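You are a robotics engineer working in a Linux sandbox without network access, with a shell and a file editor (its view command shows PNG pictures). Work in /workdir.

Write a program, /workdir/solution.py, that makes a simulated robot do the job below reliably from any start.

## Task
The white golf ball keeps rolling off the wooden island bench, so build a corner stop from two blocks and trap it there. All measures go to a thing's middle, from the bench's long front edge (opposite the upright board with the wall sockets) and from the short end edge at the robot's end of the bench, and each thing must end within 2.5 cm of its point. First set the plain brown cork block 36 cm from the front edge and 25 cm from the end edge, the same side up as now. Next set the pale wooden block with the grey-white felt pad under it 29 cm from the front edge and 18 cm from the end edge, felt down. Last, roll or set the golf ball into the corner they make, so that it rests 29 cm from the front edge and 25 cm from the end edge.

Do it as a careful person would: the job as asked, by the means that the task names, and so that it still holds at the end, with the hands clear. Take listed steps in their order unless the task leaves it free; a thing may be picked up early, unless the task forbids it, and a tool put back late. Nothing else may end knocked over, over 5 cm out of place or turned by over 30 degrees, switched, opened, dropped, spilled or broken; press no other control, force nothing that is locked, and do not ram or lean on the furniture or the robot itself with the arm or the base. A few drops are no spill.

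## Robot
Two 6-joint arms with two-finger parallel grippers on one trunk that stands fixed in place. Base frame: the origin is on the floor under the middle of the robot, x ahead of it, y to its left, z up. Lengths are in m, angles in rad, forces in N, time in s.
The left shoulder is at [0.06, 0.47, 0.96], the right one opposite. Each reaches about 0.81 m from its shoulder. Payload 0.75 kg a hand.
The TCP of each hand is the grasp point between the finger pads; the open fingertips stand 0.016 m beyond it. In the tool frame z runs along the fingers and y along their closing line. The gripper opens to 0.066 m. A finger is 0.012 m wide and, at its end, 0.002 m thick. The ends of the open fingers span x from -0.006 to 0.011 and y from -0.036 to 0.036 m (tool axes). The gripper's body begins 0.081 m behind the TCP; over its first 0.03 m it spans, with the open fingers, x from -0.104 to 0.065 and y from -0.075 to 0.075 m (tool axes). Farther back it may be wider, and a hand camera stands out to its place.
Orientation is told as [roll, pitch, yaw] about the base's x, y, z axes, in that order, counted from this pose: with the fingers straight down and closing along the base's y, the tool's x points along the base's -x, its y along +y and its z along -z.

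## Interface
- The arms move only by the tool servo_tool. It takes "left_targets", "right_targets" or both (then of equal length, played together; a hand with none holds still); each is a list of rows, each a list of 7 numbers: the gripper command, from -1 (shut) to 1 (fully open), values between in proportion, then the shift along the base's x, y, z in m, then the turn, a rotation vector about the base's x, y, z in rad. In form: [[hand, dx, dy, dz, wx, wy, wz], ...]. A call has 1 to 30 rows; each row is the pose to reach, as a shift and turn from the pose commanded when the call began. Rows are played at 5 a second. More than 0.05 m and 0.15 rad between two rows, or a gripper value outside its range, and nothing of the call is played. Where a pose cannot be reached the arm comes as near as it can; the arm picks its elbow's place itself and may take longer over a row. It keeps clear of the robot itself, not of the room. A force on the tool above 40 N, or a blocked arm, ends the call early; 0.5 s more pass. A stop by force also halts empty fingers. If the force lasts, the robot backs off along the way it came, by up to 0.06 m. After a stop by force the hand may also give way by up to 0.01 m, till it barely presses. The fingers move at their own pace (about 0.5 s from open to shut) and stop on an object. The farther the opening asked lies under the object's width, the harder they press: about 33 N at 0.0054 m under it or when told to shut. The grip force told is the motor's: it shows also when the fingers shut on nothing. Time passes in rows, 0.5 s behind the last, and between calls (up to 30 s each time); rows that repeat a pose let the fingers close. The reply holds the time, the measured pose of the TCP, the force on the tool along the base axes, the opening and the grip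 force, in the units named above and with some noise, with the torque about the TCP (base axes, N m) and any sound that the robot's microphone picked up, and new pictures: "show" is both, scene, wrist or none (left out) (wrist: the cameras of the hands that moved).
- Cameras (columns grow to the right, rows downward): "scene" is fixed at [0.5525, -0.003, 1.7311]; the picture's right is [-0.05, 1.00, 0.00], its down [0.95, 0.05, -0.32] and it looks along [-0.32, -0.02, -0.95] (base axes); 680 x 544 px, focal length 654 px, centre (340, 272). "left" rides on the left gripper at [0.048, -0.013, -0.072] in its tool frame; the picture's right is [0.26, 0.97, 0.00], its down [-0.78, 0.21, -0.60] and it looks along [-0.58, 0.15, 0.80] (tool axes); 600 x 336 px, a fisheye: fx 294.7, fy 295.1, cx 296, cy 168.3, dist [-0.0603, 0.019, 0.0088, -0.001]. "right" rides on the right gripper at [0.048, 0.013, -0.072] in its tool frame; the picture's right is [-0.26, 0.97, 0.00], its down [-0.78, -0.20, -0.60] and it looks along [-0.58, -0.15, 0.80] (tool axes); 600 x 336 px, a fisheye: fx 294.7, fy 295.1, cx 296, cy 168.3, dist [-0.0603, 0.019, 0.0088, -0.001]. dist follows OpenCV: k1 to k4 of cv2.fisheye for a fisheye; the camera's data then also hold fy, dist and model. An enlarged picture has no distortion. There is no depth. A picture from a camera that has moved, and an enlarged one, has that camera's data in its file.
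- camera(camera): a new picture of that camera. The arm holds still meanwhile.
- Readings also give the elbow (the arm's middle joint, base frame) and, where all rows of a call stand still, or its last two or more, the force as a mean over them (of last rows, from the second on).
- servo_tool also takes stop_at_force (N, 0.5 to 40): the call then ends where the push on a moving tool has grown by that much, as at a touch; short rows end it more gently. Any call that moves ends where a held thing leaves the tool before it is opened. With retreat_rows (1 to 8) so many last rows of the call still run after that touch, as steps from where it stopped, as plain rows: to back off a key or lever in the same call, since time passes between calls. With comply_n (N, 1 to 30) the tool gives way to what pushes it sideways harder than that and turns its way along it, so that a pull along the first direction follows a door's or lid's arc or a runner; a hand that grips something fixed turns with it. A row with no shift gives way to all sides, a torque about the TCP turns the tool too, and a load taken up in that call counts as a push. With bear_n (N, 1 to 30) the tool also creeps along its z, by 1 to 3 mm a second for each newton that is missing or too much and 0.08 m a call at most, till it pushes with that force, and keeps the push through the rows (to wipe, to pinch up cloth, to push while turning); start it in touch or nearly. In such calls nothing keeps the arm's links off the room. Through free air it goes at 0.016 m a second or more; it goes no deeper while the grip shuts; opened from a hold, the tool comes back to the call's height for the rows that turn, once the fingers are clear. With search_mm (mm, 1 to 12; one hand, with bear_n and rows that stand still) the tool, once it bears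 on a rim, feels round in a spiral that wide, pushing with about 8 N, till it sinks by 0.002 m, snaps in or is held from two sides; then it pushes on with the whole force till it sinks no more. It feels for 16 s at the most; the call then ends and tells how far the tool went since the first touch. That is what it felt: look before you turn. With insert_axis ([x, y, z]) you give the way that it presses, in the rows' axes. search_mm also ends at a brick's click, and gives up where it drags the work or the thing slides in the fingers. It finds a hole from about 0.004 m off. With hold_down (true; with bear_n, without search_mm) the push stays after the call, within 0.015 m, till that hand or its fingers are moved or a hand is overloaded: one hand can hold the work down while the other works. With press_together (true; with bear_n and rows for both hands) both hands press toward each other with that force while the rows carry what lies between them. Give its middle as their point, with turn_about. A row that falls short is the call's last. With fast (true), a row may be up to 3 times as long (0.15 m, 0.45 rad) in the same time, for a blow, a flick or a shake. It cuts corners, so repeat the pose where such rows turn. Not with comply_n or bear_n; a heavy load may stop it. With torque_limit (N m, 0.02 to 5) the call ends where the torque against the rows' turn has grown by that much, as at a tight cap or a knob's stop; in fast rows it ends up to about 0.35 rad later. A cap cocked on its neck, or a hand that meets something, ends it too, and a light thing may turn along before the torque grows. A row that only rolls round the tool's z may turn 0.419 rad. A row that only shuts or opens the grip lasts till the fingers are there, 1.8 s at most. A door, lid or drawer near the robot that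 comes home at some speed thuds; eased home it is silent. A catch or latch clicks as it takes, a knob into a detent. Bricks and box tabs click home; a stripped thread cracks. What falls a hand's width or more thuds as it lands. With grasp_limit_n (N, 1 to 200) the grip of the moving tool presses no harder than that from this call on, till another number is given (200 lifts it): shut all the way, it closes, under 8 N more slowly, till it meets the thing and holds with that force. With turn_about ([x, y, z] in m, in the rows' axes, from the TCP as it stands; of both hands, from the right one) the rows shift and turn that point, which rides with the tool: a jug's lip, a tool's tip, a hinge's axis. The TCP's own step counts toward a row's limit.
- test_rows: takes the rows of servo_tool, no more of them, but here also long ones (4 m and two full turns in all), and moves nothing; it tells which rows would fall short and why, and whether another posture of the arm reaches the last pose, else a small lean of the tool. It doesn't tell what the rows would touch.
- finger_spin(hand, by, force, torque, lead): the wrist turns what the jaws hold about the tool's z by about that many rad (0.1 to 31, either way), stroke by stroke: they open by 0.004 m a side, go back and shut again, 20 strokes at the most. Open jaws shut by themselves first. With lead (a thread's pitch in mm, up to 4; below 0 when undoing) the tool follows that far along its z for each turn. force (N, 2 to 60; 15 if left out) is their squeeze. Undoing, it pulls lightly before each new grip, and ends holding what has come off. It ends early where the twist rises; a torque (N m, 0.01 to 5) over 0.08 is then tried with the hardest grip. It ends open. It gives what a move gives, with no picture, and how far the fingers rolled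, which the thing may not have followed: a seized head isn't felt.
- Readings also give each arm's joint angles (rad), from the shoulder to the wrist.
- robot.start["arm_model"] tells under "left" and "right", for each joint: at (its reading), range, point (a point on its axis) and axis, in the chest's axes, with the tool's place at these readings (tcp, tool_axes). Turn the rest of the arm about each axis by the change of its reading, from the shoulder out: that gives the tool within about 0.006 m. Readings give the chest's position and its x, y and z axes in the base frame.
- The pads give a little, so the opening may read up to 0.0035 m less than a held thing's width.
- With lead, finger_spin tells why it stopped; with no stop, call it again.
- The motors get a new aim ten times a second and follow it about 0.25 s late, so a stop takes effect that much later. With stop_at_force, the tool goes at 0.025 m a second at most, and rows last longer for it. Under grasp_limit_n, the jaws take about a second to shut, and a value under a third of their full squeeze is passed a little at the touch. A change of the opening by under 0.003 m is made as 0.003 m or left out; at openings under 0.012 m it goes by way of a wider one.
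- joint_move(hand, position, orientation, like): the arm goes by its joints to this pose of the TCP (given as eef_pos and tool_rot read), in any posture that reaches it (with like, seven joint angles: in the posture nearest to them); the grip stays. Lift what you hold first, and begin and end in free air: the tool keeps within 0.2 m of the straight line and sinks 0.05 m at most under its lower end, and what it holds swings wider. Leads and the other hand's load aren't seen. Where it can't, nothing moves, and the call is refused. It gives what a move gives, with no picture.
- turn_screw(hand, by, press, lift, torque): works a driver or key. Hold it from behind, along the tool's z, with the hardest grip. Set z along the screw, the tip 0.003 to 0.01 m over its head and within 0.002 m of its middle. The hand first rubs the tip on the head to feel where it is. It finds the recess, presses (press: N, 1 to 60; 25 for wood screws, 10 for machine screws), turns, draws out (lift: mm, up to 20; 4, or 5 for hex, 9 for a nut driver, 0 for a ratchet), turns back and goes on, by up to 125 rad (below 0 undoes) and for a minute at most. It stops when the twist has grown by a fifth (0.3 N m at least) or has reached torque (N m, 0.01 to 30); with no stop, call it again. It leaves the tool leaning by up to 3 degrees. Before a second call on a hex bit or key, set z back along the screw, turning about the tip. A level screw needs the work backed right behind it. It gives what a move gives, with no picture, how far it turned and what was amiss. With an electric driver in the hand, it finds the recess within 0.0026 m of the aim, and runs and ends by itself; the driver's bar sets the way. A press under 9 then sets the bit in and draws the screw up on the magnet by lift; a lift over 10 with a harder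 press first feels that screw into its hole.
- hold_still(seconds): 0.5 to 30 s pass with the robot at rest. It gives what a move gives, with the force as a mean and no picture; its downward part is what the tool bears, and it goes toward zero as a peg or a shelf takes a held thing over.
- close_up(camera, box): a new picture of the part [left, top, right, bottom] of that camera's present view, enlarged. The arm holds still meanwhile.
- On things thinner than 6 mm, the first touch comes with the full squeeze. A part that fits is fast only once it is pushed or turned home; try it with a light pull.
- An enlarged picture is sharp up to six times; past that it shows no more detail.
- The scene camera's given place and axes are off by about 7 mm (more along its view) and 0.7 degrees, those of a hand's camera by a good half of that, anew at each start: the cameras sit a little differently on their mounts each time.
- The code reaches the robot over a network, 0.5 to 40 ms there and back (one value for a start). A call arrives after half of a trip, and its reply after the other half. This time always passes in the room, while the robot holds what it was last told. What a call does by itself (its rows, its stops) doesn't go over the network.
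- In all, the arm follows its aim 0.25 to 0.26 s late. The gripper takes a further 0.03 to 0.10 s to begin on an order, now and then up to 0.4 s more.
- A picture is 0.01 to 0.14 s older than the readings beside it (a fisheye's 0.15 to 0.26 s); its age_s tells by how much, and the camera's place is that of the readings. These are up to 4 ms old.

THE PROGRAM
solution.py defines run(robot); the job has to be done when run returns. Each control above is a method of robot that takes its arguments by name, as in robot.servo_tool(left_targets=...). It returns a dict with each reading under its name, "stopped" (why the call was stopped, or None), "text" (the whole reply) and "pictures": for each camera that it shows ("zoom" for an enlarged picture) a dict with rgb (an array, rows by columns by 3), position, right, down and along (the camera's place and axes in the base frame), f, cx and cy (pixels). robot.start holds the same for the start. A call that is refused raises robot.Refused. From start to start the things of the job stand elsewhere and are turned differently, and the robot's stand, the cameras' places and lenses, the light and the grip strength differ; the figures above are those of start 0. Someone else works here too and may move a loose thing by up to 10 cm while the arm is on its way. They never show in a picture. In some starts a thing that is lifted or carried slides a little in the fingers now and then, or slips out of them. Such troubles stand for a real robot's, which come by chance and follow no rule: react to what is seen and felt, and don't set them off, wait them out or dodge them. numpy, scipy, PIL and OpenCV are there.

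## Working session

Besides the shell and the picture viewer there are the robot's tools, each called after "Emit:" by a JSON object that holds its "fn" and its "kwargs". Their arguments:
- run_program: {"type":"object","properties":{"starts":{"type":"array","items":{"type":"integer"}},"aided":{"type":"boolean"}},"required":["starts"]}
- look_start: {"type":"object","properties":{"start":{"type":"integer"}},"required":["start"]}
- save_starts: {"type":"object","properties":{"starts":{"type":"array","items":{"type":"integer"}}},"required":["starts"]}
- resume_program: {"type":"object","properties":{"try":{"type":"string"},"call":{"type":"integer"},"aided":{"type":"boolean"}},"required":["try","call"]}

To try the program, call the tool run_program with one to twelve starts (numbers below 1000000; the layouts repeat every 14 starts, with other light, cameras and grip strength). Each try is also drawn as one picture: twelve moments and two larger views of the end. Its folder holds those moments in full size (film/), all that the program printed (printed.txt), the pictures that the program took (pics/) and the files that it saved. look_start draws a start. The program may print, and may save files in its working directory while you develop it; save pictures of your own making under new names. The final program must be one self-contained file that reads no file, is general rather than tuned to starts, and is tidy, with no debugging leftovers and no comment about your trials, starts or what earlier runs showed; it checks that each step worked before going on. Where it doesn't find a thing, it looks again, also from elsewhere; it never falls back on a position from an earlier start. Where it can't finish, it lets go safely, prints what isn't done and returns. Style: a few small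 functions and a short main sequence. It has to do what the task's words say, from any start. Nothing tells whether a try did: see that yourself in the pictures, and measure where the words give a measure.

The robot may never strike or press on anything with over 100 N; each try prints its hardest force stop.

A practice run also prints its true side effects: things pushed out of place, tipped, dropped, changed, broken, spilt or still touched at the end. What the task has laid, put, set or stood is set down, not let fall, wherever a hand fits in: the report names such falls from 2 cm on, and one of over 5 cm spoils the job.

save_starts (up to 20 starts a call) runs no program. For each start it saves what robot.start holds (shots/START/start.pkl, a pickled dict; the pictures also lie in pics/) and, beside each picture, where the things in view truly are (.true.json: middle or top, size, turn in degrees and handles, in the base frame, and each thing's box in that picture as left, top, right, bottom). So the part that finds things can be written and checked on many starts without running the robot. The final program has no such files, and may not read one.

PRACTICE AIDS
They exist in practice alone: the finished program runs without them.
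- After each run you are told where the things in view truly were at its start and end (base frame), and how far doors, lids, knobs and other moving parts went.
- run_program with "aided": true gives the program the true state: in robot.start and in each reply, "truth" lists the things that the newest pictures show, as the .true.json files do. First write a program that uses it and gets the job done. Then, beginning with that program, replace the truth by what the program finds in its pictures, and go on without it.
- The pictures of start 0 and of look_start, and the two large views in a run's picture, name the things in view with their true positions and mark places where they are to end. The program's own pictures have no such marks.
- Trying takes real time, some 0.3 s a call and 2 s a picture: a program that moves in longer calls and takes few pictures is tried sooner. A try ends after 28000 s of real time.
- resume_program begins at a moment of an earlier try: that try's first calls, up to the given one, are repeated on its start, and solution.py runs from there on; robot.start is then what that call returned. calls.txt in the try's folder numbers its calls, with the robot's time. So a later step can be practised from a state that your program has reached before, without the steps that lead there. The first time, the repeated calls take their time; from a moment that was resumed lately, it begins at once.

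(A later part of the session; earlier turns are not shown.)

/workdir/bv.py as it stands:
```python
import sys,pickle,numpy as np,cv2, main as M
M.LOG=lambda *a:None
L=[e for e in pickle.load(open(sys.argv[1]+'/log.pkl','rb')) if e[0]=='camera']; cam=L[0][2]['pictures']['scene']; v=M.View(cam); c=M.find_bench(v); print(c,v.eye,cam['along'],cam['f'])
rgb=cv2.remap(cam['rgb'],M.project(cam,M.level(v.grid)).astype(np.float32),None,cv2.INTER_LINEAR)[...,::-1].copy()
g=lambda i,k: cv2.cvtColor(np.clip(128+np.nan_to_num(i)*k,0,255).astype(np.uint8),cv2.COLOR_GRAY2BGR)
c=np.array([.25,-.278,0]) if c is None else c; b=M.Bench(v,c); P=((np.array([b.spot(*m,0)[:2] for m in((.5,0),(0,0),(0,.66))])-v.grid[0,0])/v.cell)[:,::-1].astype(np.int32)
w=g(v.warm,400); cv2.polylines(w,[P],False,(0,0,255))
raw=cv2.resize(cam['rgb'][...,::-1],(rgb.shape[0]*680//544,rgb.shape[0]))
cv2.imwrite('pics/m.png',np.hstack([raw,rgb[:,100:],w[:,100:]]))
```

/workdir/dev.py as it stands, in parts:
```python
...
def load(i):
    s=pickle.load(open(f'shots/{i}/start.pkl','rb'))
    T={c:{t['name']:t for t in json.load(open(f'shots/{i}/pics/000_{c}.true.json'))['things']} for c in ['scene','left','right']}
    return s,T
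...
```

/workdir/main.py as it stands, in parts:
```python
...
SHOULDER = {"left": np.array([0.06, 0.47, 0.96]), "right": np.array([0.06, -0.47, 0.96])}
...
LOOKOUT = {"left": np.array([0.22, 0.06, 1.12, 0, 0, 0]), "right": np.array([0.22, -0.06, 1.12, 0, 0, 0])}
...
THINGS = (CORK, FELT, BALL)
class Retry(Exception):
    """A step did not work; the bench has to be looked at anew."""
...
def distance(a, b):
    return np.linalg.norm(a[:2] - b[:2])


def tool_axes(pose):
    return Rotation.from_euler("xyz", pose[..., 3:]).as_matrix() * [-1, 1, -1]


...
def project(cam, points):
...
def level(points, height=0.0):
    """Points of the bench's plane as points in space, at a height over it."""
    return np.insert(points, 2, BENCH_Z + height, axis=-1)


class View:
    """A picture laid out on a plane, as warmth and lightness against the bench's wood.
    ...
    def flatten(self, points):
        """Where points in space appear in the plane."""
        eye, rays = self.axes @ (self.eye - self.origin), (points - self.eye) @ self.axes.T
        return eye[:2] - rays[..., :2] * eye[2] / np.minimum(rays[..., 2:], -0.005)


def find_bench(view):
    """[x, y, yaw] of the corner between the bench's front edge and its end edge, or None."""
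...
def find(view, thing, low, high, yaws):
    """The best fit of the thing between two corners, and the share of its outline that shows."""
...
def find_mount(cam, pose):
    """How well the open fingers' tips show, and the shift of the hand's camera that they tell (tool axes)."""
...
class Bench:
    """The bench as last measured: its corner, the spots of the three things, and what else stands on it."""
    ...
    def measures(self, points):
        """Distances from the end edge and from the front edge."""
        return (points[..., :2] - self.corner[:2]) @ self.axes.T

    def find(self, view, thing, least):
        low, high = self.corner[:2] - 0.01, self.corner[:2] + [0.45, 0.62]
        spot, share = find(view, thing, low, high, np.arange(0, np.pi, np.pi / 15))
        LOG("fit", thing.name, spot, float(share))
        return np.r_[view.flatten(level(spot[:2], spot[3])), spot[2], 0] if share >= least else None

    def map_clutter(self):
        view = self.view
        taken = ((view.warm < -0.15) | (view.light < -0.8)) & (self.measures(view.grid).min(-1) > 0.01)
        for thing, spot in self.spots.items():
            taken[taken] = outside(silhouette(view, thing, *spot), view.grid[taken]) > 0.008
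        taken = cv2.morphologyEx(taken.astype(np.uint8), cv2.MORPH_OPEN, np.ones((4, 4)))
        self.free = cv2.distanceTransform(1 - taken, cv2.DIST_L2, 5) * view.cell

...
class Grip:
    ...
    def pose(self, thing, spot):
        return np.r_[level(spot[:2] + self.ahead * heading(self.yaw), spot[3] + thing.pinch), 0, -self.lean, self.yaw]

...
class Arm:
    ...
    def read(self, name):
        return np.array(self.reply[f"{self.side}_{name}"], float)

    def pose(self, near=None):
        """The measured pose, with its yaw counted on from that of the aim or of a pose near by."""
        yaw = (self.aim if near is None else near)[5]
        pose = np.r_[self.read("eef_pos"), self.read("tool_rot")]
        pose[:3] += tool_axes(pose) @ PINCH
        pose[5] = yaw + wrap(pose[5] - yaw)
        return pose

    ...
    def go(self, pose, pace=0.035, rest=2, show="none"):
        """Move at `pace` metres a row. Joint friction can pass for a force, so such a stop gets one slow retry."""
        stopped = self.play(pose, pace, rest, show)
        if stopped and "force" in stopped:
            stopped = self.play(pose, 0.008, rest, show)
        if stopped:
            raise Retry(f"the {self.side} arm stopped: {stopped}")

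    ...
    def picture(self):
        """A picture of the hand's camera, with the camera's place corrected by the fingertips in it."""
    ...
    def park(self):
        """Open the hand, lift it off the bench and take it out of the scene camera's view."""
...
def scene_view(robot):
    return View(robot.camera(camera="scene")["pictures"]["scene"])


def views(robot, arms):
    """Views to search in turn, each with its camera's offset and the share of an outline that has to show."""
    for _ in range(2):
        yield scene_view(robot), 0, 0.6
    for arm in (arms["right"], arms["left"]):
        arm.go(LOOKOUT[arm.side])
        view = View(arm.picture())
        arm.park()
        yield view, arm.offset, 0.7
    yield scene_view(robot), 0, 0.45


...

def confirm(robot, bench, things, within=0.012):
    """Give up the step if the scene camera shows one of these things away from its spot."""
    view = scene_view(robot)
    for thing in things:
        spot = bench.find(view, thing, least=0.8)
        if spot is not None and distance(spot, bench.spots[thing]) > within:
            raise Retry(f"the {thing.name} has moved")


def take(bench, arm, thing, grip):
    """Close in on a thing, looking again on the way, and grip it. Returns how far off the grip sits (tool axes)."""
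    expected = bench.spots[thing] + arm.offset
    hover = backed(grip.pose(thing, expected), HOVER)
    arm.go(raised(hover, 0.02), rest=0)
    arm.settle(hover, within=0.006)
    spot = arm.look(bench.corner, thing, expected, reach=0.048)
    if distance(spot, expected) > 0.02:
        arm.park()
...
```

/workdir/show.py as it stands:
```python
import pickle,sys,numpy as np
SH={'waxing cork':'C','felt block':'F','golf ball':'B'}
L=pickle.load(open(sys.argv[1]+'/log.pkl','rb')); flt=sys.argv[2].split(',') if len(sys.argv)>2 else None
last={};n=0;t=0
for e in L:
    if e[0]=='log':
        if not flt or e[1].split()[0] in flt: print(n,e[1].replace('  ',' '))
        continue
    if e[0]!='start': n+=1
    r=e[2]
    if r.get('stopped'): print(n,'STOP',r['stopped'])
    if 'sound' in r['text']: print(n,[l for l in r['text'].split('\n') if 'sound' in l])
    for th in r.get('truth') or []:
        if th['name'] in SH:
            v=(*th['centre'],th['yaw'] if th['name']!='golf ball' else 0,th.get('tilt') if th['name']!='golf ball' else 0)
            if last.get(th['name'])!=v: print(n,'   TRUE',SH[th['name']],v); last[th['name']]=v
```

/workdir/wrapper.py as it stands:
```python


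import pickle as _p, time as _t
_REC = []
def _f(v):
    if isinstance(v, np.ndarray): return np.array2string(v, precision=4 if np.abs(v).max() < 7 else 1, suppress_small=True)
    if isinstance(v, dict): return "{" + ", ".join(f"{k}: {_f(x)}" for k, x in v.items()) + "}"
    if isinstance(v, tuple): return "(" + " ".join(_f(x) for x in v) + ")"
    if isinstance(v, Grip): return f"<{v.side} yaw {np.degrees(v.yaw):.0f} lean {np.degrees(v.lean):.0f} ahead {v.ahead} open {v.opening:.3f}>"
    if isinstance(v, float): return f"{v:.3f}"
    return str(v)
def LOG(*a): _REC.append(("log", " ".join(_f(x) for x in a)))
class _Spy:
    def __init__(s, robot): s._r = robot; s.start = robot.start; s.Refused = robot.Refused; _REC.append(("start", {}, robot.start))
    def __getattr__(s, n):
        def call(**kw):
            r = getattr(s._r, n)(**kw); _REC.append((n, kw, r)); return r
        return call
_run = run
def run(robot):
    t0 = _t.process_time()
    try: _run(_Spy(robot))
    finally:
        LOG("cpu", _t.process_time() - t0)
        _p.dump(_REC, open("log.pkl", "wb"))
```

```bash
cd /workdir && python3 bv.py runs/020_start304 && python3 score.py runs/020_start304 && python3 show.py runs/020_start304 bench fit mount offset | head -60; python3 vis.py; cat dev.py
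```

```text
None [ 0.4491 -0.1084  1.7239] [-0.233   0.2645 -0.9358] 741.7
runs/020_start304 166 calls |  
  10 C l -90/15>-1/15 off(-8,16,-3) grip(-1,0,-0) w0.044 | c(-9,11) 
  47 C l 1/20>-1/20 [53 C moved -72,57,-1] [54 share 0.00] |  
  58 C l 2/20>-1/20 off(4,9,-1) grip(0,0,1) w0.044 | c(0,3) 
  95 F l -0/25>-91/25 off(9,10,-4) grip(-1,1,-3) w0.039 | c(0,3) f(3,5) 
  130 B r 26/0>7/35 off(7,2,-6) [142 B moved 3,-6,0] [143 B moved -1,3,0] grip(0,-1,-1) w0.039 | c(0,3) f(3,5) g(3,-8)
0    TRUE C (0.387, -0.028, 0.897, -90.0, 0)
0    TRUE F (0.311, 0.122, 0.899, 0.0, 0)
0    TRUE B (0.312, -0.104, 0.901, 0, 0)
10 bench [ 0.2638 -0.2967 -0.01 ] {cork block: ([0.129 0.255] [ 0.3953 -0.0429 1.5727 0.  ]), golf ball: ([0.0548 0.1797] [ 0.3204 -0.1176 -0.0119 0.  ]), felt block: ([0.0487 0.4261] [0.3168 0.129 0.0076 0.  ])}
26    TRUE C (0.386, -0.028, 0.898, -90.0, 0)
27    TRUE C (0.382, -0.024, 0.912, -90.0, 2)
28    TRUE C (0.478, 0.009, 0.924, -38.0, 2)
29    TRUE C (0.486, 0.012, 0.925, -31.0, 2)
30    TRUE C (0.505, 0.079, 0.902, -1.0, 2)
31    TRUE C (0.507, 0.081, 0.901, 0.0, 2)
32    TRUE C (0.508, 0.08, 0.902, 0.0, 2)
33    TRUE C (0.51, 0.079, 0.901, 0.0, 2)
34    TRUE C (0.51, 0.079, 0.898, 0.0, 1)
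36    TRUE C (0.51, 0.079, 0.898, 0.0, 2)
39    TRUE C (0.51, 0.078, 0.898, 0.0, 2)
40    TRUE C (0.511, 0.078, 0.898, 0.0, 1)
41    TRUE C (0.51, 0.078, 0.898, 0.0, 1)
42    TRUE C (0.51, 0.079, 0.897, 0.0, 0)
47 bench [ 0.2638 -0.2967 -0.01 ] {cork block: ([0.241 0.3705] [0.5085 0.0714 0.0119 0.  ]), felt block: ([0.0421 0.4126] [ 0.31  0.1155 -0.0101 0.  ]), golf ball: ([0.0451 0.1865] [ 0.3108 -0.1106 0.0089 0.  ])}
53    TRUE C (0.438, 0.136, 0.897, 2.0, 0)
58 bench [ 0.2638 -0.2967 -0.01 ] {cork block: ([0.1695 0.4274] [0.4376 0.1291 0.0344 0.  ]), felt block: ([0.0421 0.4125] [ 0.31  0.1154 -0.006  0.  ]), golf ball: ([0.0451 0.1866] [ 0.3108 -0.1105 -0.0017 0.  ])}
73    TRUE C (0.438, 0.137, 0.898, 2.0, 0)
74    TRUE C (0.434, 0.141, 0.907, 2.0, 2)
75    TRUE C (0.442, 0.119, 0.927, 1.0, 0)
76    TRUE C (0.477, 0.096, 0.926, -1.0, 0)
77    TRUE C (0.516, 0.073, 0.926, -1.0, 0)
78    TRUE C (0.518, 0.072, 0.925, -1.0, 0)
79    TRUE C (0.519, 0.072, 0.924, -1.0, 0)
80    TRUE C (0.52, 0.071, 0.921, -1.0, 0)
81    TRUE C (0.519, 0.072, 0.915, -1.0, 0)
82    TRUE C (0.519, 0.072, 0.909, -1.0, 0)
83    TRUE C (0.518, 0.072, 0.905, -1.0, 0)
84    TRUE C (0.518, 0.072, 0.903, -1.0, 0)
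85    TRUE C (0.518, 0.072, 0.9, -1.0, 0)
86    TRUE C (0.519, 0.071, 0.897, -1.0, 0)
88    TRUE C (0.52, 0.07, 0.897, -1.0, 0)
89    TRUE C (0.519, 0.071, 0.898, -1.0, 0)
90    TRUE C (0.519, 0.071, 0.897, -1.0, 0)
95 bench [ 0.2638 -0.2967 -0.01 ] {cork block: ([0.2501 0.3631] [ 0.5175 0.064 -0.017  0.  ]), felt block: ([0.0421 0.4126] [ 0.31  0.1155 -0.0085 0.  ]), golf ball: ([0.0451 0.1866] [ 0.3108 -0.1106 0.0068 0.  ])}
108    TRUE F (0.311, 0.124, 0.899, 0.0, 0)
109    TRUE F (0.309, 0.13, 0.915, 0.0, 2)
110    TRUE F (0.383, 0.09, 0.93, -30.0, 1)
111    TRUE F (0.421, 0.05, 0.929, -60.0, 1)
112    TRUE F (0.448, 0.009, 0.928, -90.0, 1)
113    TRUE F (0.452, 0.006, 0.928, -90.0, 2)
114    TRUE F (0.453, 0.005, 0.927, -89.0, 2)
115    TRUE F (0.454, 0.005, 0.924, -89.0, 2)
116    TRUE F (0.454, 0.005, 0.918, -89.0, 2)
117    TRUE F (0.452, 0.006, 0.913, -89.0, 2)
118    TRUE F (0.452, 0.005, 0.91, -89.0, 2)
119    TRUE F (0.45, 0.005, 0.905, -89.0, 2)
120    TRUE F (0.451, 0.004, 0.904, -89.0, 2)
121    TRUE F (0.451, 0.004, 0.9, -89.0, 2)
122    TRUE F (0.452, 0.003, 0.899, -89.0, 1)
123    TRUE F (0.452, 0.003, 0.899, -89.0, 0)
124    TRUE F (0.451, 0.003, 0.899, -89.0, 0)
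125    TRUE F (0.451, 0.004, 0.899, -89.0, 0)
130 bench [ 0.2638 -0.2967 -0.01 ] {cork block: ([0.2503 0.3632] [ 0.5177 0.064 -0.0168 0.  ]), felt block: ([0.1832 0.2954] [ 0.45  -0.0031 1.5905 0.  ]), golf ball: ([0.0452 0.1866] [ 0.3108 -0.1105 0.0059 0.  ])}
142    TRUE B (0.315, -0.11, 0.901, 0, 0)
143    TRUE B (0.314, -0.107, 0.901, 0, 0)
152
216 front 0.00 end 0.62 True True True
304 front 0.00 end 0.61 False False True
16 front 0.04 end 0.62 True True True
28 front 0.07 end 0.62 True True True
44 front 0.09 end 0.62 True True True
218 front 0.12 end 0.62 True True True
302 front 0.14 end 0.62 True True True
252 front 0.15 end 0.62 True False True
4 front 0.18 end 0.62 True False True
226 front 0.18 end 0.62 True False True
18 front 0.18 end 0.62 True False True
3 front 0.21 end 0.62 True False True
301 front 0.24 end 0.62 True False True
217 front 0.25 end 0.62 True False True
247 front 0.26 end 0.62 True False True
215 front 0.27 end 0.62 True False True
45 front 0.28 end 0.62 True False True
303 front 0.28 end 0.62 True False True
14 front 0.29 end 0.61 False True True
10 front 0.32 end 0.62 True False True
115 front 0.33 end 0.62 True False True
23 front 0.34 end 0.62 True False True
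48 front 0.35 end 0.62 True False True
2 front 0.36 end 0.62 True False True
110 front 0.36 end 0.62 True False True
254 front 0.36 end 0.62 True False True
19 front 0.37 end 0.62 True False True
51 front 0.37 end 0.62 True False True
213 front 0.39 end 0.62 True False True
37 front 0.39 end 0.62 True False True
9 front 0.40 end 0.62 True False True
118 front 0.41 end 0.62 True False True
244 front 0.41 end 0.62 True False True
230 front 0.42 end 0.62 True False True
42 front 0.42 end 0.62 True False True
114 front 0.42 end 0.62 True False True
103 front 0.42 end 0.62 True False True
235 front 0.44 end 0.62 True False True

217 [ 7. 79. 19.]
103 [  8. 103.  51.]
9 [  9. 106.  66.]
254 [ 10. 103.  67.]
230 [ 10. 101.  58.]
118 [ 11. 102.  62.]
301 [ 11. 104.  67.]
10 [ 12. 103.  53.]
37 [ 12. 109.  71.]
235 [ 13. 101.  54.]
110 [13. 98. 41.]
51 [ 13. 100.  44.]
244 [ 13. 101.  50.]
114 [ 13. 103.  60.]
import pickle, json, numpy as np, cv2, glob
from scipy.spatial.transform import Rotation as Rot
from scipy.optimize import least_squares
def camR(p): return np.array([p['right'],p['down'],p['along']],float).T
def proj(p,P,R=None,t=None):
    R=camR(p) if R is None else R; t=np.array(p['position']) if t is None else t
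    q=(np.asarray(P)-t)@R
    if p.get('model')=='fisheye':
        r=np.hypot(q[...,0],q[...,1]); th=np.arctan2(r,q[...,2]); k=p['dist']
        d=th*(1+k[0]*th**2+k[1]*th**4+k[2]*th**6+k[3]*th**8)/np.maximum(r,1e-9)
        return np.stack([p['cx']+p['f']*q[...,0]*d,p['cy']+p['fy']*q[...,1]*d],-1)
    return np.stack([p['cx']+p['f']*q[...,0]/q[...,2],p['cy']+p['f']*q[...,1]/q[...,2]],-1)
def load(i):
    s=pickle.load(open(f'shots/{i}/start.pkl','rb'))
    T={c:{t['name']:t for t in json.load(open(f'shots/{i}/pics/000_{c}.true.json'))['things']} for c in ['scene','left','right']}
    return s,T
def corners(t):
    c=np.array(t['centre']); s=np.array(t['size'])/2
    if t['name']=='golf ball':
        v=np.random.RandomState(0).randn(3000,3); v/=np.linalg.norm(v,axis=1)[:,None]; return c+v*.02135
    g=np.array([[a,b,d] for a in(-1,1) for b in(-1,1) for d in(-1,1)])*s
    return c+Rot.from_euler('z',t['yaw'],degrees=True).apply(g)
```

View /workdir/pics/m.png

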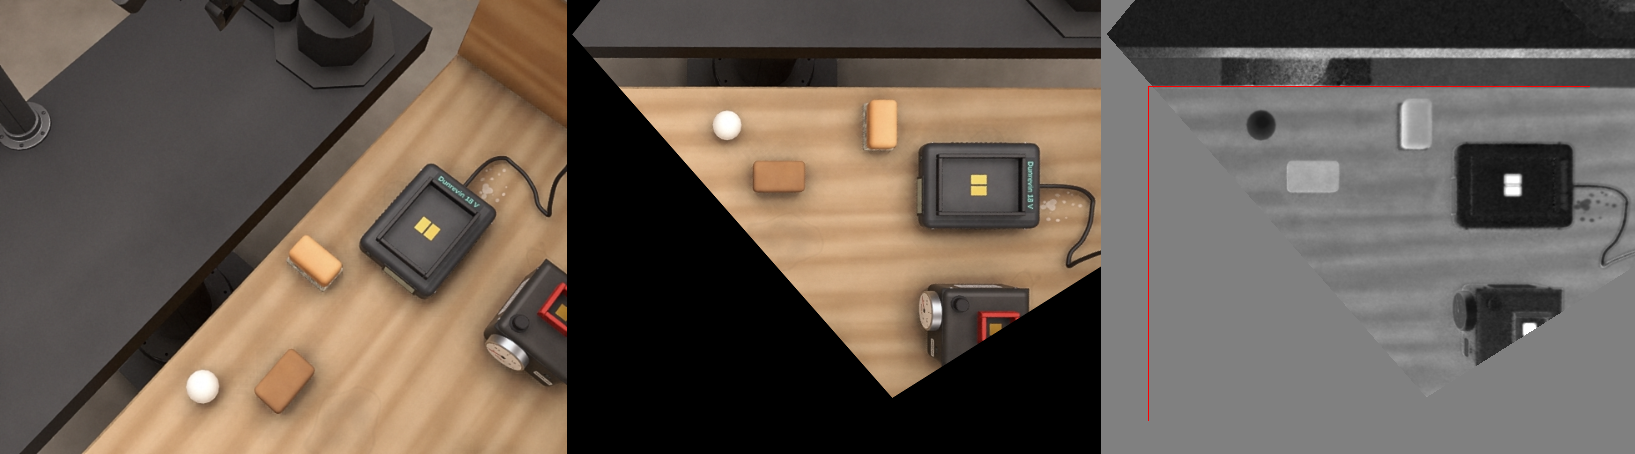

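```bash
cd /workdir && cp main.py main_v5.py && python3 - <<'E'
s=open('main.py').read()
old=s[s.index('def views(robot, arms):'):s.index('def confirm(')]
new='''def lookouts(arms):
    """The views of the hands' cameras from over the bench, one after the other."""
    for arm in (arms["right"], arms["left"]):
        arm.go(LOOKOUT[arm.side])
        view = View(arm.picture())
        arm.park()
        yield view


def find_corner(robot, arms):
    """The bench's corner in the scene camera's terms, even where only a hand's camera shows it."""
    if (corner := find_bench(scene_view(robot))) is not None:
        return corner
    for view in lookouts(arms):
        if (rough := find_bench(view)) is not None:
            bench = Bench(scene_view(robot), rough)
            bench.spots = bench.find(bench.view, THINGS, least=0.6)
            if bench.spots and (corner := find_bench(bench.aligned(view))) is not None:
                return corner
    raise Retry("the bench's corner is not in sight")


def views(robot, arms, bench):
    """Views to search in turn, each with the share of an outline that has to show in it."""
    yield bench.view, 0.6
    yield scene_view(robot), 0.6
    for view in lookouts(arms):
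        yield bench.aligned(view), 0.7
    yield scene_view(robot), 0.45


def survey(robot, arms, corner):
    """Park the hands and measure the things on the bench, and its corner if that isn't known yet."""
    for arm in arms.values():
        arm.park()
    corner = find_corner(robot, arms) if corner is None else corner
    bench = Bench(scene_view(robot), corner)
    for view, least in views(robot, arms, bench):
        bench.spots.update(bench.find(view, [thing for thing in THINGS if thing not in bench.spots], least))
        if len(bench.spots) == len(THINGS):
            break
    bench.map_clutter()
    LOG("bench", bench.corner, {t.name: (bench.measures(s), s) for t, s in bench.spots.items()})
    return bench


'''
s=s.replace(old,new)
old=s[s.index('    view = scene_view(robot)\n    for thing in things:'):s.index('def take(')]
new='''    for thing, spot in bench.find(scene_view(robot), things, least=0.8).items():
        if distance(spot, bench.spots[thing]) > within:
            raise Retry(f"the {thing.name} has moved")


'''
s=s.replace(old,new)
old=s[s.index('    def find(self, view, thing, least):'):s.index('    def map_clutter(')]
new='''    def find(self, view, things, least):
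        """The spots of those of the things that show at least this share of their outlines in a view."""
        low, high = self.corner[:2] - 0.01, self.corner[:2] + [0.45, 0.62]
        fits = {thing: find(view, thing, low, high, np.arange(0, np.pi, np.pi / 15)) for thing in things}
        LOG("fits", {thing.name: (spot, float(share)) for thing, (spot, share) in fits.items()})
        return {thing: np.r_[view.flatten(level(spot[:2], spot[3])), spot[2], 0]
                for thing, (spot, share) in fits.items() if share >= least}

    def aligned(self, view):
        """A hand's view, with its camera turned and shifted so that it shows the known things at their spots."""
        def camera(change):
            turn = Rotation.from_rotvec(change[:3])
            axes = {axis: turn.apply(view.cam[axis]) for axis in ("right", "down", "along")}
            return dict(view.cam, position=view.eye + change[3:], **axes)

        def misfit(change):
            pixels = [project(camera(change), level(self.spots[thing][:2], thing.pinch))
                      - project(view.cam, level(spot[:2], thing.pinch)) for thing, spot in seen.items()]
            return np.r_[np.arcsinh(np.ravel(pixels) / 2), change / np.repeat([0.04, 0.005], 3)]

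        seen = self.find(view, self.spots, least=0.6)
        return View(camera(least_squares(misfit, np.zeros(6)).x))

'''
s=s.replace(old,new)
open('main.py','w').write(s)
E
cat > t23.py <<'E'
"""alignment of the right hand's start picture against true spots (+noise): error of goal points"""
import numpy as np,glob,main as M,sys
from dev import load
from multiprocessing import Pool
M.LOG=lambda *a:None
N={'waxing cork':M.CORK,'felt block':M.FELT,'golf ball':M.BALL}
def one(i):
    s,T=load(i); A={}; [A.update(T[k]) for k in T]
    if 'pack charger' not in A: return None
    ch=A['pack charger']['centre']; true=np.array([ch[0]-.15,ch[1]-.543,0]); rs=np.random.RandomState(i)
    cam=s['pictures']['right']; pose=np.r_[s['right_eef_pos'],s['right_tool_rot']]; pose[:3]+=M.tool_axes(pose)@M.PINCH
    m=M.find_mount(cam,pose); cam=dict(cam,position=cam['position']+M.tool_axes(pose)@m[1])
    v=M.View(cam); rough=M.find_bench(v)
    if rough is None: return i,None
    b=M.Bench(v,rough); b.spots={t:np.r_[np.array(A[k]['centre'][:2])+rs.randn(2)*.001,0,0] for k,t in N.items() if k in A}
    seen=b.find(v,b.spots,.6)
    c=M.find_bench(b.aligned(v))
    g=lambda c:(M.Bench(v,c).spot(.25,.31,0)-M.Bench(v,true).spot(.25,.31,0))[:2]*1e3
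    return i,len(seen),g(rough),None if c is None else g(c),None if c is None else c[2]
if __name__=='__main__':
    R=[r for r in Pool().map(one,sorted(int(d[6:]) for d in glob.glob('shots/*'))) if r]
    print('no corner',[r[0] for r in R if r[1] is None]); R=[r for r in R if r[1] is not None]
    print('lost',[r[0] for r in R if r[3] is None]); R=[r for r in R if r[3] is not None]
    for n in range(4):
        E=np.array([r[3] for r in R if r[1]==n]); E0=np.array([r[2] for r in R if r[1]==n])
        if len(E): print(n,len(E),'rough',E0.mean(0).round(1),E0.std(0).round(1),'aligned',E.mean(0).round(1),E.std(0).round(1),'worst',np.sort(np.hypot(*E.T))[-5:].round(0))
E
nproc; time python3 t23.py
```

```text
2
no corner [1, 2, 3, 4, 5, 6, 7, 9, 14, 15, 16, 18, 19, 20, 21, 23, 25, 26, 28, 30, 31, 33, 34, 35, 37, 39, 40, 42, 43, 44, 45, 46, 47, 49, 50, 51, 57, 58, 59, 201, 202, 203, 205, 208, 210, 211, 212, 215, 216, 217, 219, 222, 224, 225, 226, 227, 229, 230, 231, 233, 236, 239, 240, 243, 244, 245, 246, 247, 250, 253, 254, 255, 257, 258, 259]
lost [206, 232]
1 1 rough [ -2.3 -16.2] [0. 0.] aligned [ 6.5 -0.5] [0. 0.] worst [7.]
2 26 rough [ 7.5 -2.5] [ 8.  11.4] aligned [1.5 2.2] [4.3 4.2] worst [ 9.  9. 11. 12. 14.]
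3 16 rough [ 4.9 -6.9] [ 9.4 14.1] aligned [1.3 4. ] [2.5 2.9] worst [ 6.  7.  7.  9. 10.]
real	4m28.082s
user	8m33.324s
sys	0m2.503s
```

```bash
cd /workdir && cat > t24.py <<'E'
import pickle,glob,numpy as np,cv2,main as M
M.LOG=lambda *a:None
ims=[]
for d in sorted(glob.glob('runs/019*'))+['runs/020_start304']:
    L=[e for e in pickle.load(open(d+'/log.pkl','rb')) if e[0]=='servo_tool' and e[2].get('pictures')]
    for e in L:
        for side,cam in e[2]['pictures'].items():
            p=e[2][side+'_eef_pos']
            if abs(p[0]-.22)<.02 and p[2]>1.09:
                v=M.View(cam); c=M.find_bench(v); print(d,side,c)
                if side=='right' and len(ims)<20: ims.append(cam['rgb'][...,::-1])
ims=ims[::2][:6]
cv2.imwrite('pics/m.png',np.vstack([np.hstack(ims[:3]),np.hstack(ims[3:6])]))
E
python3 t24.py
```

```text
runs/019_start117 right [ 0.25204786 -0.26645235  0.047     ]
runs/019_start117 left None
runs/019_start117 right [ 0.25288676 -0.26541179  0.047     ]
runs/019_start117 left [ 0.26150352 -0.2895965   0.017     ]
runs/019_start201 right [ 0.24398562 -0.27422985  0.041     ]
runs/019_start201 left [ 0.25292058 -0.29452435  0.026     ]
runs/019_start201 right [ 0.24380747 -0.27423716  0.041     ]
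runs/019_start201 left [ 0.2526427  -0.29474787  0.017     ]
runs/019_start209 right [ 0.28799035 -0.24315799 -0.028     ]
runs/019_start209 left [ 0.29184999 -0.23005549 -0.067     ]
runs/019_start209 right [ 0.28659885 -0.23832377 -0.049     ]
runs/019_start209 left [ 0.2919368  -0.22805682 -0.067     ]
runs/019_start244 right [ 0.25167404 -0.28953117 -0.01      ]
runs/019_start244 left [ 0.27345089 -0.2681838   0.029     ]
runs/019_start244 right [ 0.25160404 -0.28953047 -0.01      ]
runs/019_start244 left [ 0.27349587 -0.26818249  0.029     ]
runs/019_start246 right None
runs/019_start246 left [ 0.24719834 -0.42808845 -0.028     ]
runs/019_start246 right None
runs/019_start246 left [ 0.24573902 -0.43656038 -0.049     ]
runs/019_start256 right [ 0.25056759 -0.27651946 -0.01      ]
runs/019_start256 left [ 0.27665573 -0.29190642  0.026     ]
runs/019_start256 right [ 0.25169055 -0.27553064 -0.01      ]
runs/019_start256 left [ 0.27577614 -0.25391645  0.026     ]
runs/020_start304 right [ 0.26271954 -0.29964213 -0.01      ]
runs/020_start304 left [ 0.2587106  -0.26125884 -0.001     ]
```

View /workdir/pics/m.png

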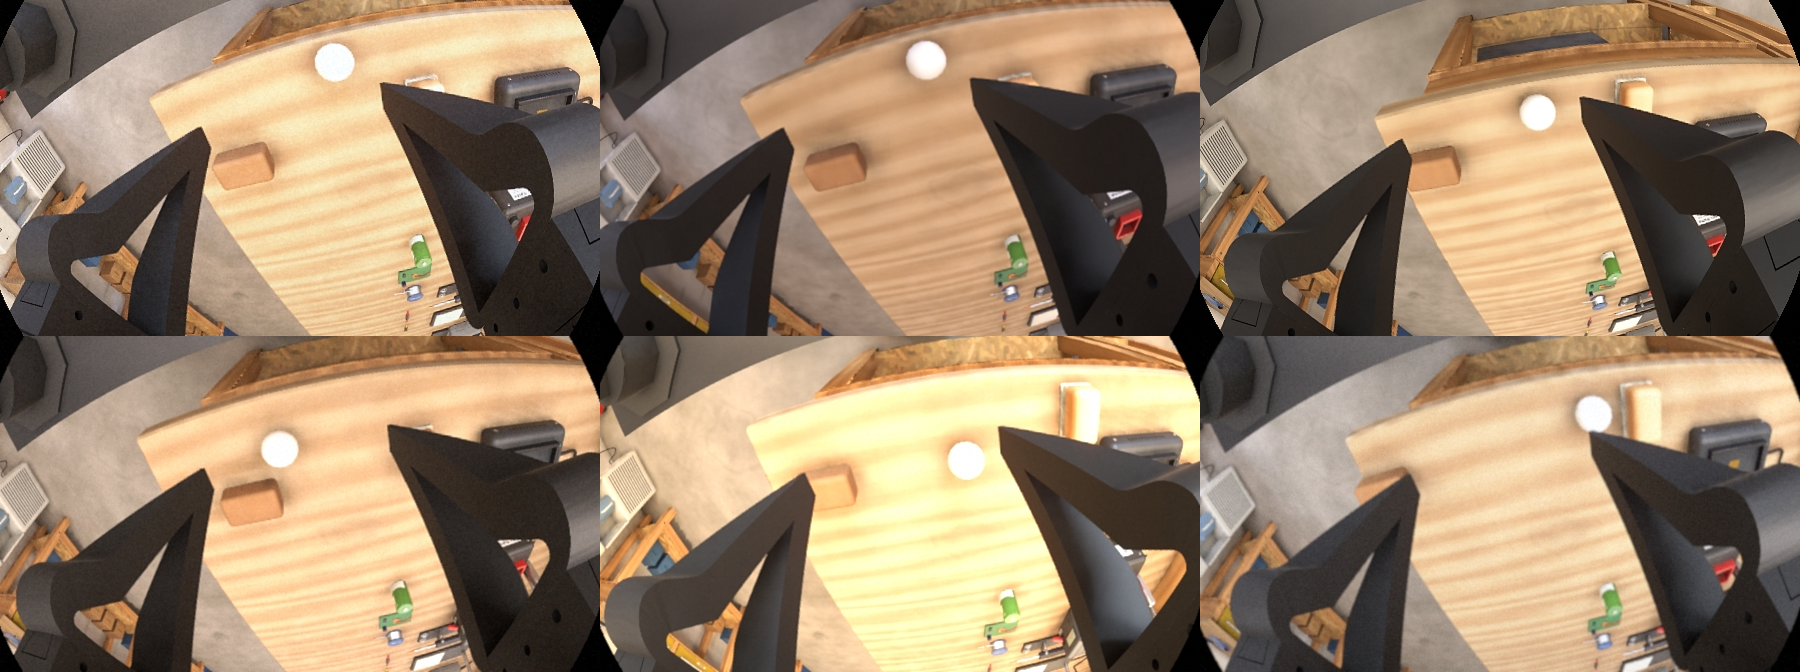

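```bash
cd /workdir && cat > t25.py <<'E'
import pickle,glob,numpy as np,cv2,main as M,sys
from multiprocessing import Pool
M.LOG=lambda *a:None
N={'waxing cork':M.CORK,'felt block':M.FELT,'golf ball':M.BALL}
def one(d):
    out=[]
    L=[e for e in pickle.load(open(d+'/log.pkl','rb')) if e[0]!='log']
    A={t['name']:t for t in L[0][2]['truth']}; ch=A['pack charger']['centre']; true=np.array([ch[0]-.15,ch[1]-.543,0])
    n=0
    for e in L:
        if e[0]=='camera': scene=e[2]['pictures']['scene']; tr={t['name']:t for t in e[2]['truth']}
        if e[0]!='servo_tool': continue
        for side,cam in (e[2].get('pictures') or {}).items():
            p=e[2][side+'_eef_pos']
            if abs(p[0]-.22)<.02 and p[2]>1.09 and n<2:
                n+=1
                pose=np.r_[p,e[2][side+'_tool_rot']]; pose[:3]+=M.tool_axes(pose)@M.PINCH
                cam=dict(cam,position=cam['position']+M.tool_axes(pose)@M.find_mount(cam,pose)[1])
                v=M.View(cam); rough=M.find_bench(v); sv=M.View(scene); sc=M.find_bench(sv)
                if rough is None: out.append(f'{d} {side} none'); continue
                b=M.Bench(sv,rough); b.spots=b.find(sv,M.THINGS,.6); seen=b.find(v,b.spots,.6)
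                c=M.find_bench(b.aligned(v))
                # scene offset near goal ~ mean of spot errors
                off=np.mean([b.spots[t][:2]-tr[k]['centre'][:2] for k,t in N.items() if t in b.spots and k in tr],0)
                g=lambda c:None if c is None else ((M.Bench(v,c).spot(.25,.31,0)-M.Bench(v,true).spot(.25,.31,0))[:2]-off).round(3)*1e3
                out.append(f'{d} {side} seen {[t.name[0] for t in seen]} scene {g(sc)} rough {g(rough)} aligned {g(c)} yaw {None if c is None else round(c[2],3)}')
    return out
if __name__=='__main__':
    for r in Pool().imap(one,sorted(sum((glob.glob(a) for a in sys.argv[1:]),[]))): print('\n'.join(r))
E
time python3 t25.py 'runs/019*' runs/020_start304
```

```text
runs/019_start117 right seen ['c', 'g'] scene [-3.  1.] rough [-1. 26.] aligned [-1.  9.] yaw 0.032
runs/019_start117 left none
runs/019_start201 right seen ['c', 'g'] scene [-2.  0.] rough [-12.  13.] aligned [-1.  7.] yaw 0.005
runs/019_start201 left seen ['f', 'g'] scene [-2.  0.] rough [  3. -15.] aligned [ 0. 17.] yaw 0.017
runs/019_start209 right seen ['c', 'g'] scene [-2.  1.] rough [  9. -25.] aligned [-6.  9.] yaw 0.017
runs/019_start209 left seen ['f'] scene [-2.  1.] rough [ 16. -26.] aligned [-1.  1.] yaw -0.055
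runs/019_start244 right seen ['c', 'g'] scene [-2.  3.] rough [ 29. -17.] aligned [10. 19.] yaw -0.004
runs/019_start244 left seen ['f', 'g'] scene [-2.  3.] rough [35. 20.] aligned [   6. -221.] yaw 0.002
runs/019_start246 right none
runs/019_start246 left seen ['f', 'g'] scene [-1. -2.] rough [   7. -148.] aligned [ 310. -138.] yaw 0.044
runs/019_start256 right seen ['f', 'g'] scene [-2.  2.] rough [-6. -5.] aligned [ 0. -9.] yaw -0.007
runs/019_start256 left seen ['c', 'f', 'g'] scene [-2.  2.] rough [ 10. -11.] aligned [  2. -31.] yaw 0.005
runs/020_start304 right seen ['c', 'f', 'g'] scene None rough [ 18. -14.] aligned [7. 2.] yaw -0.001
runs/020_start304 left seen ['c', 'f', 'g'] scene None rough [12. 24.] aligned [6. 2.] yaw -0.004
real	1m43.481s
user	3m22.249s
sys	0m0.656s
```

```bash
cd /workdir && cat > exp3.py <<'E'

def run(robot):
    arms = {side: Arm(robot, side) for side in SHOULDER}
    for arm in arms.values(): arm.park()
    robot.camera(camera="scene")
    arm = arms["right"]
    for pose in ([0.33, -0.28, 1.12, 0, 0, 1.57], [0.35, -0.28, 1.16, 0, 0, 1.57], [0.33, -0.24, 1.16, 0, 0.2, 1.57]):
        arm.go(np.array(pose)); arm.picture(); print(arm.pose().round(3), arm.read("joint angles"))
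    arm.park()
    robot.camera(camera="scene")
E
cat main.py exp3.py wrapper.py > solution.py && python3 -c "import solution"
```

```text
(no output)
```

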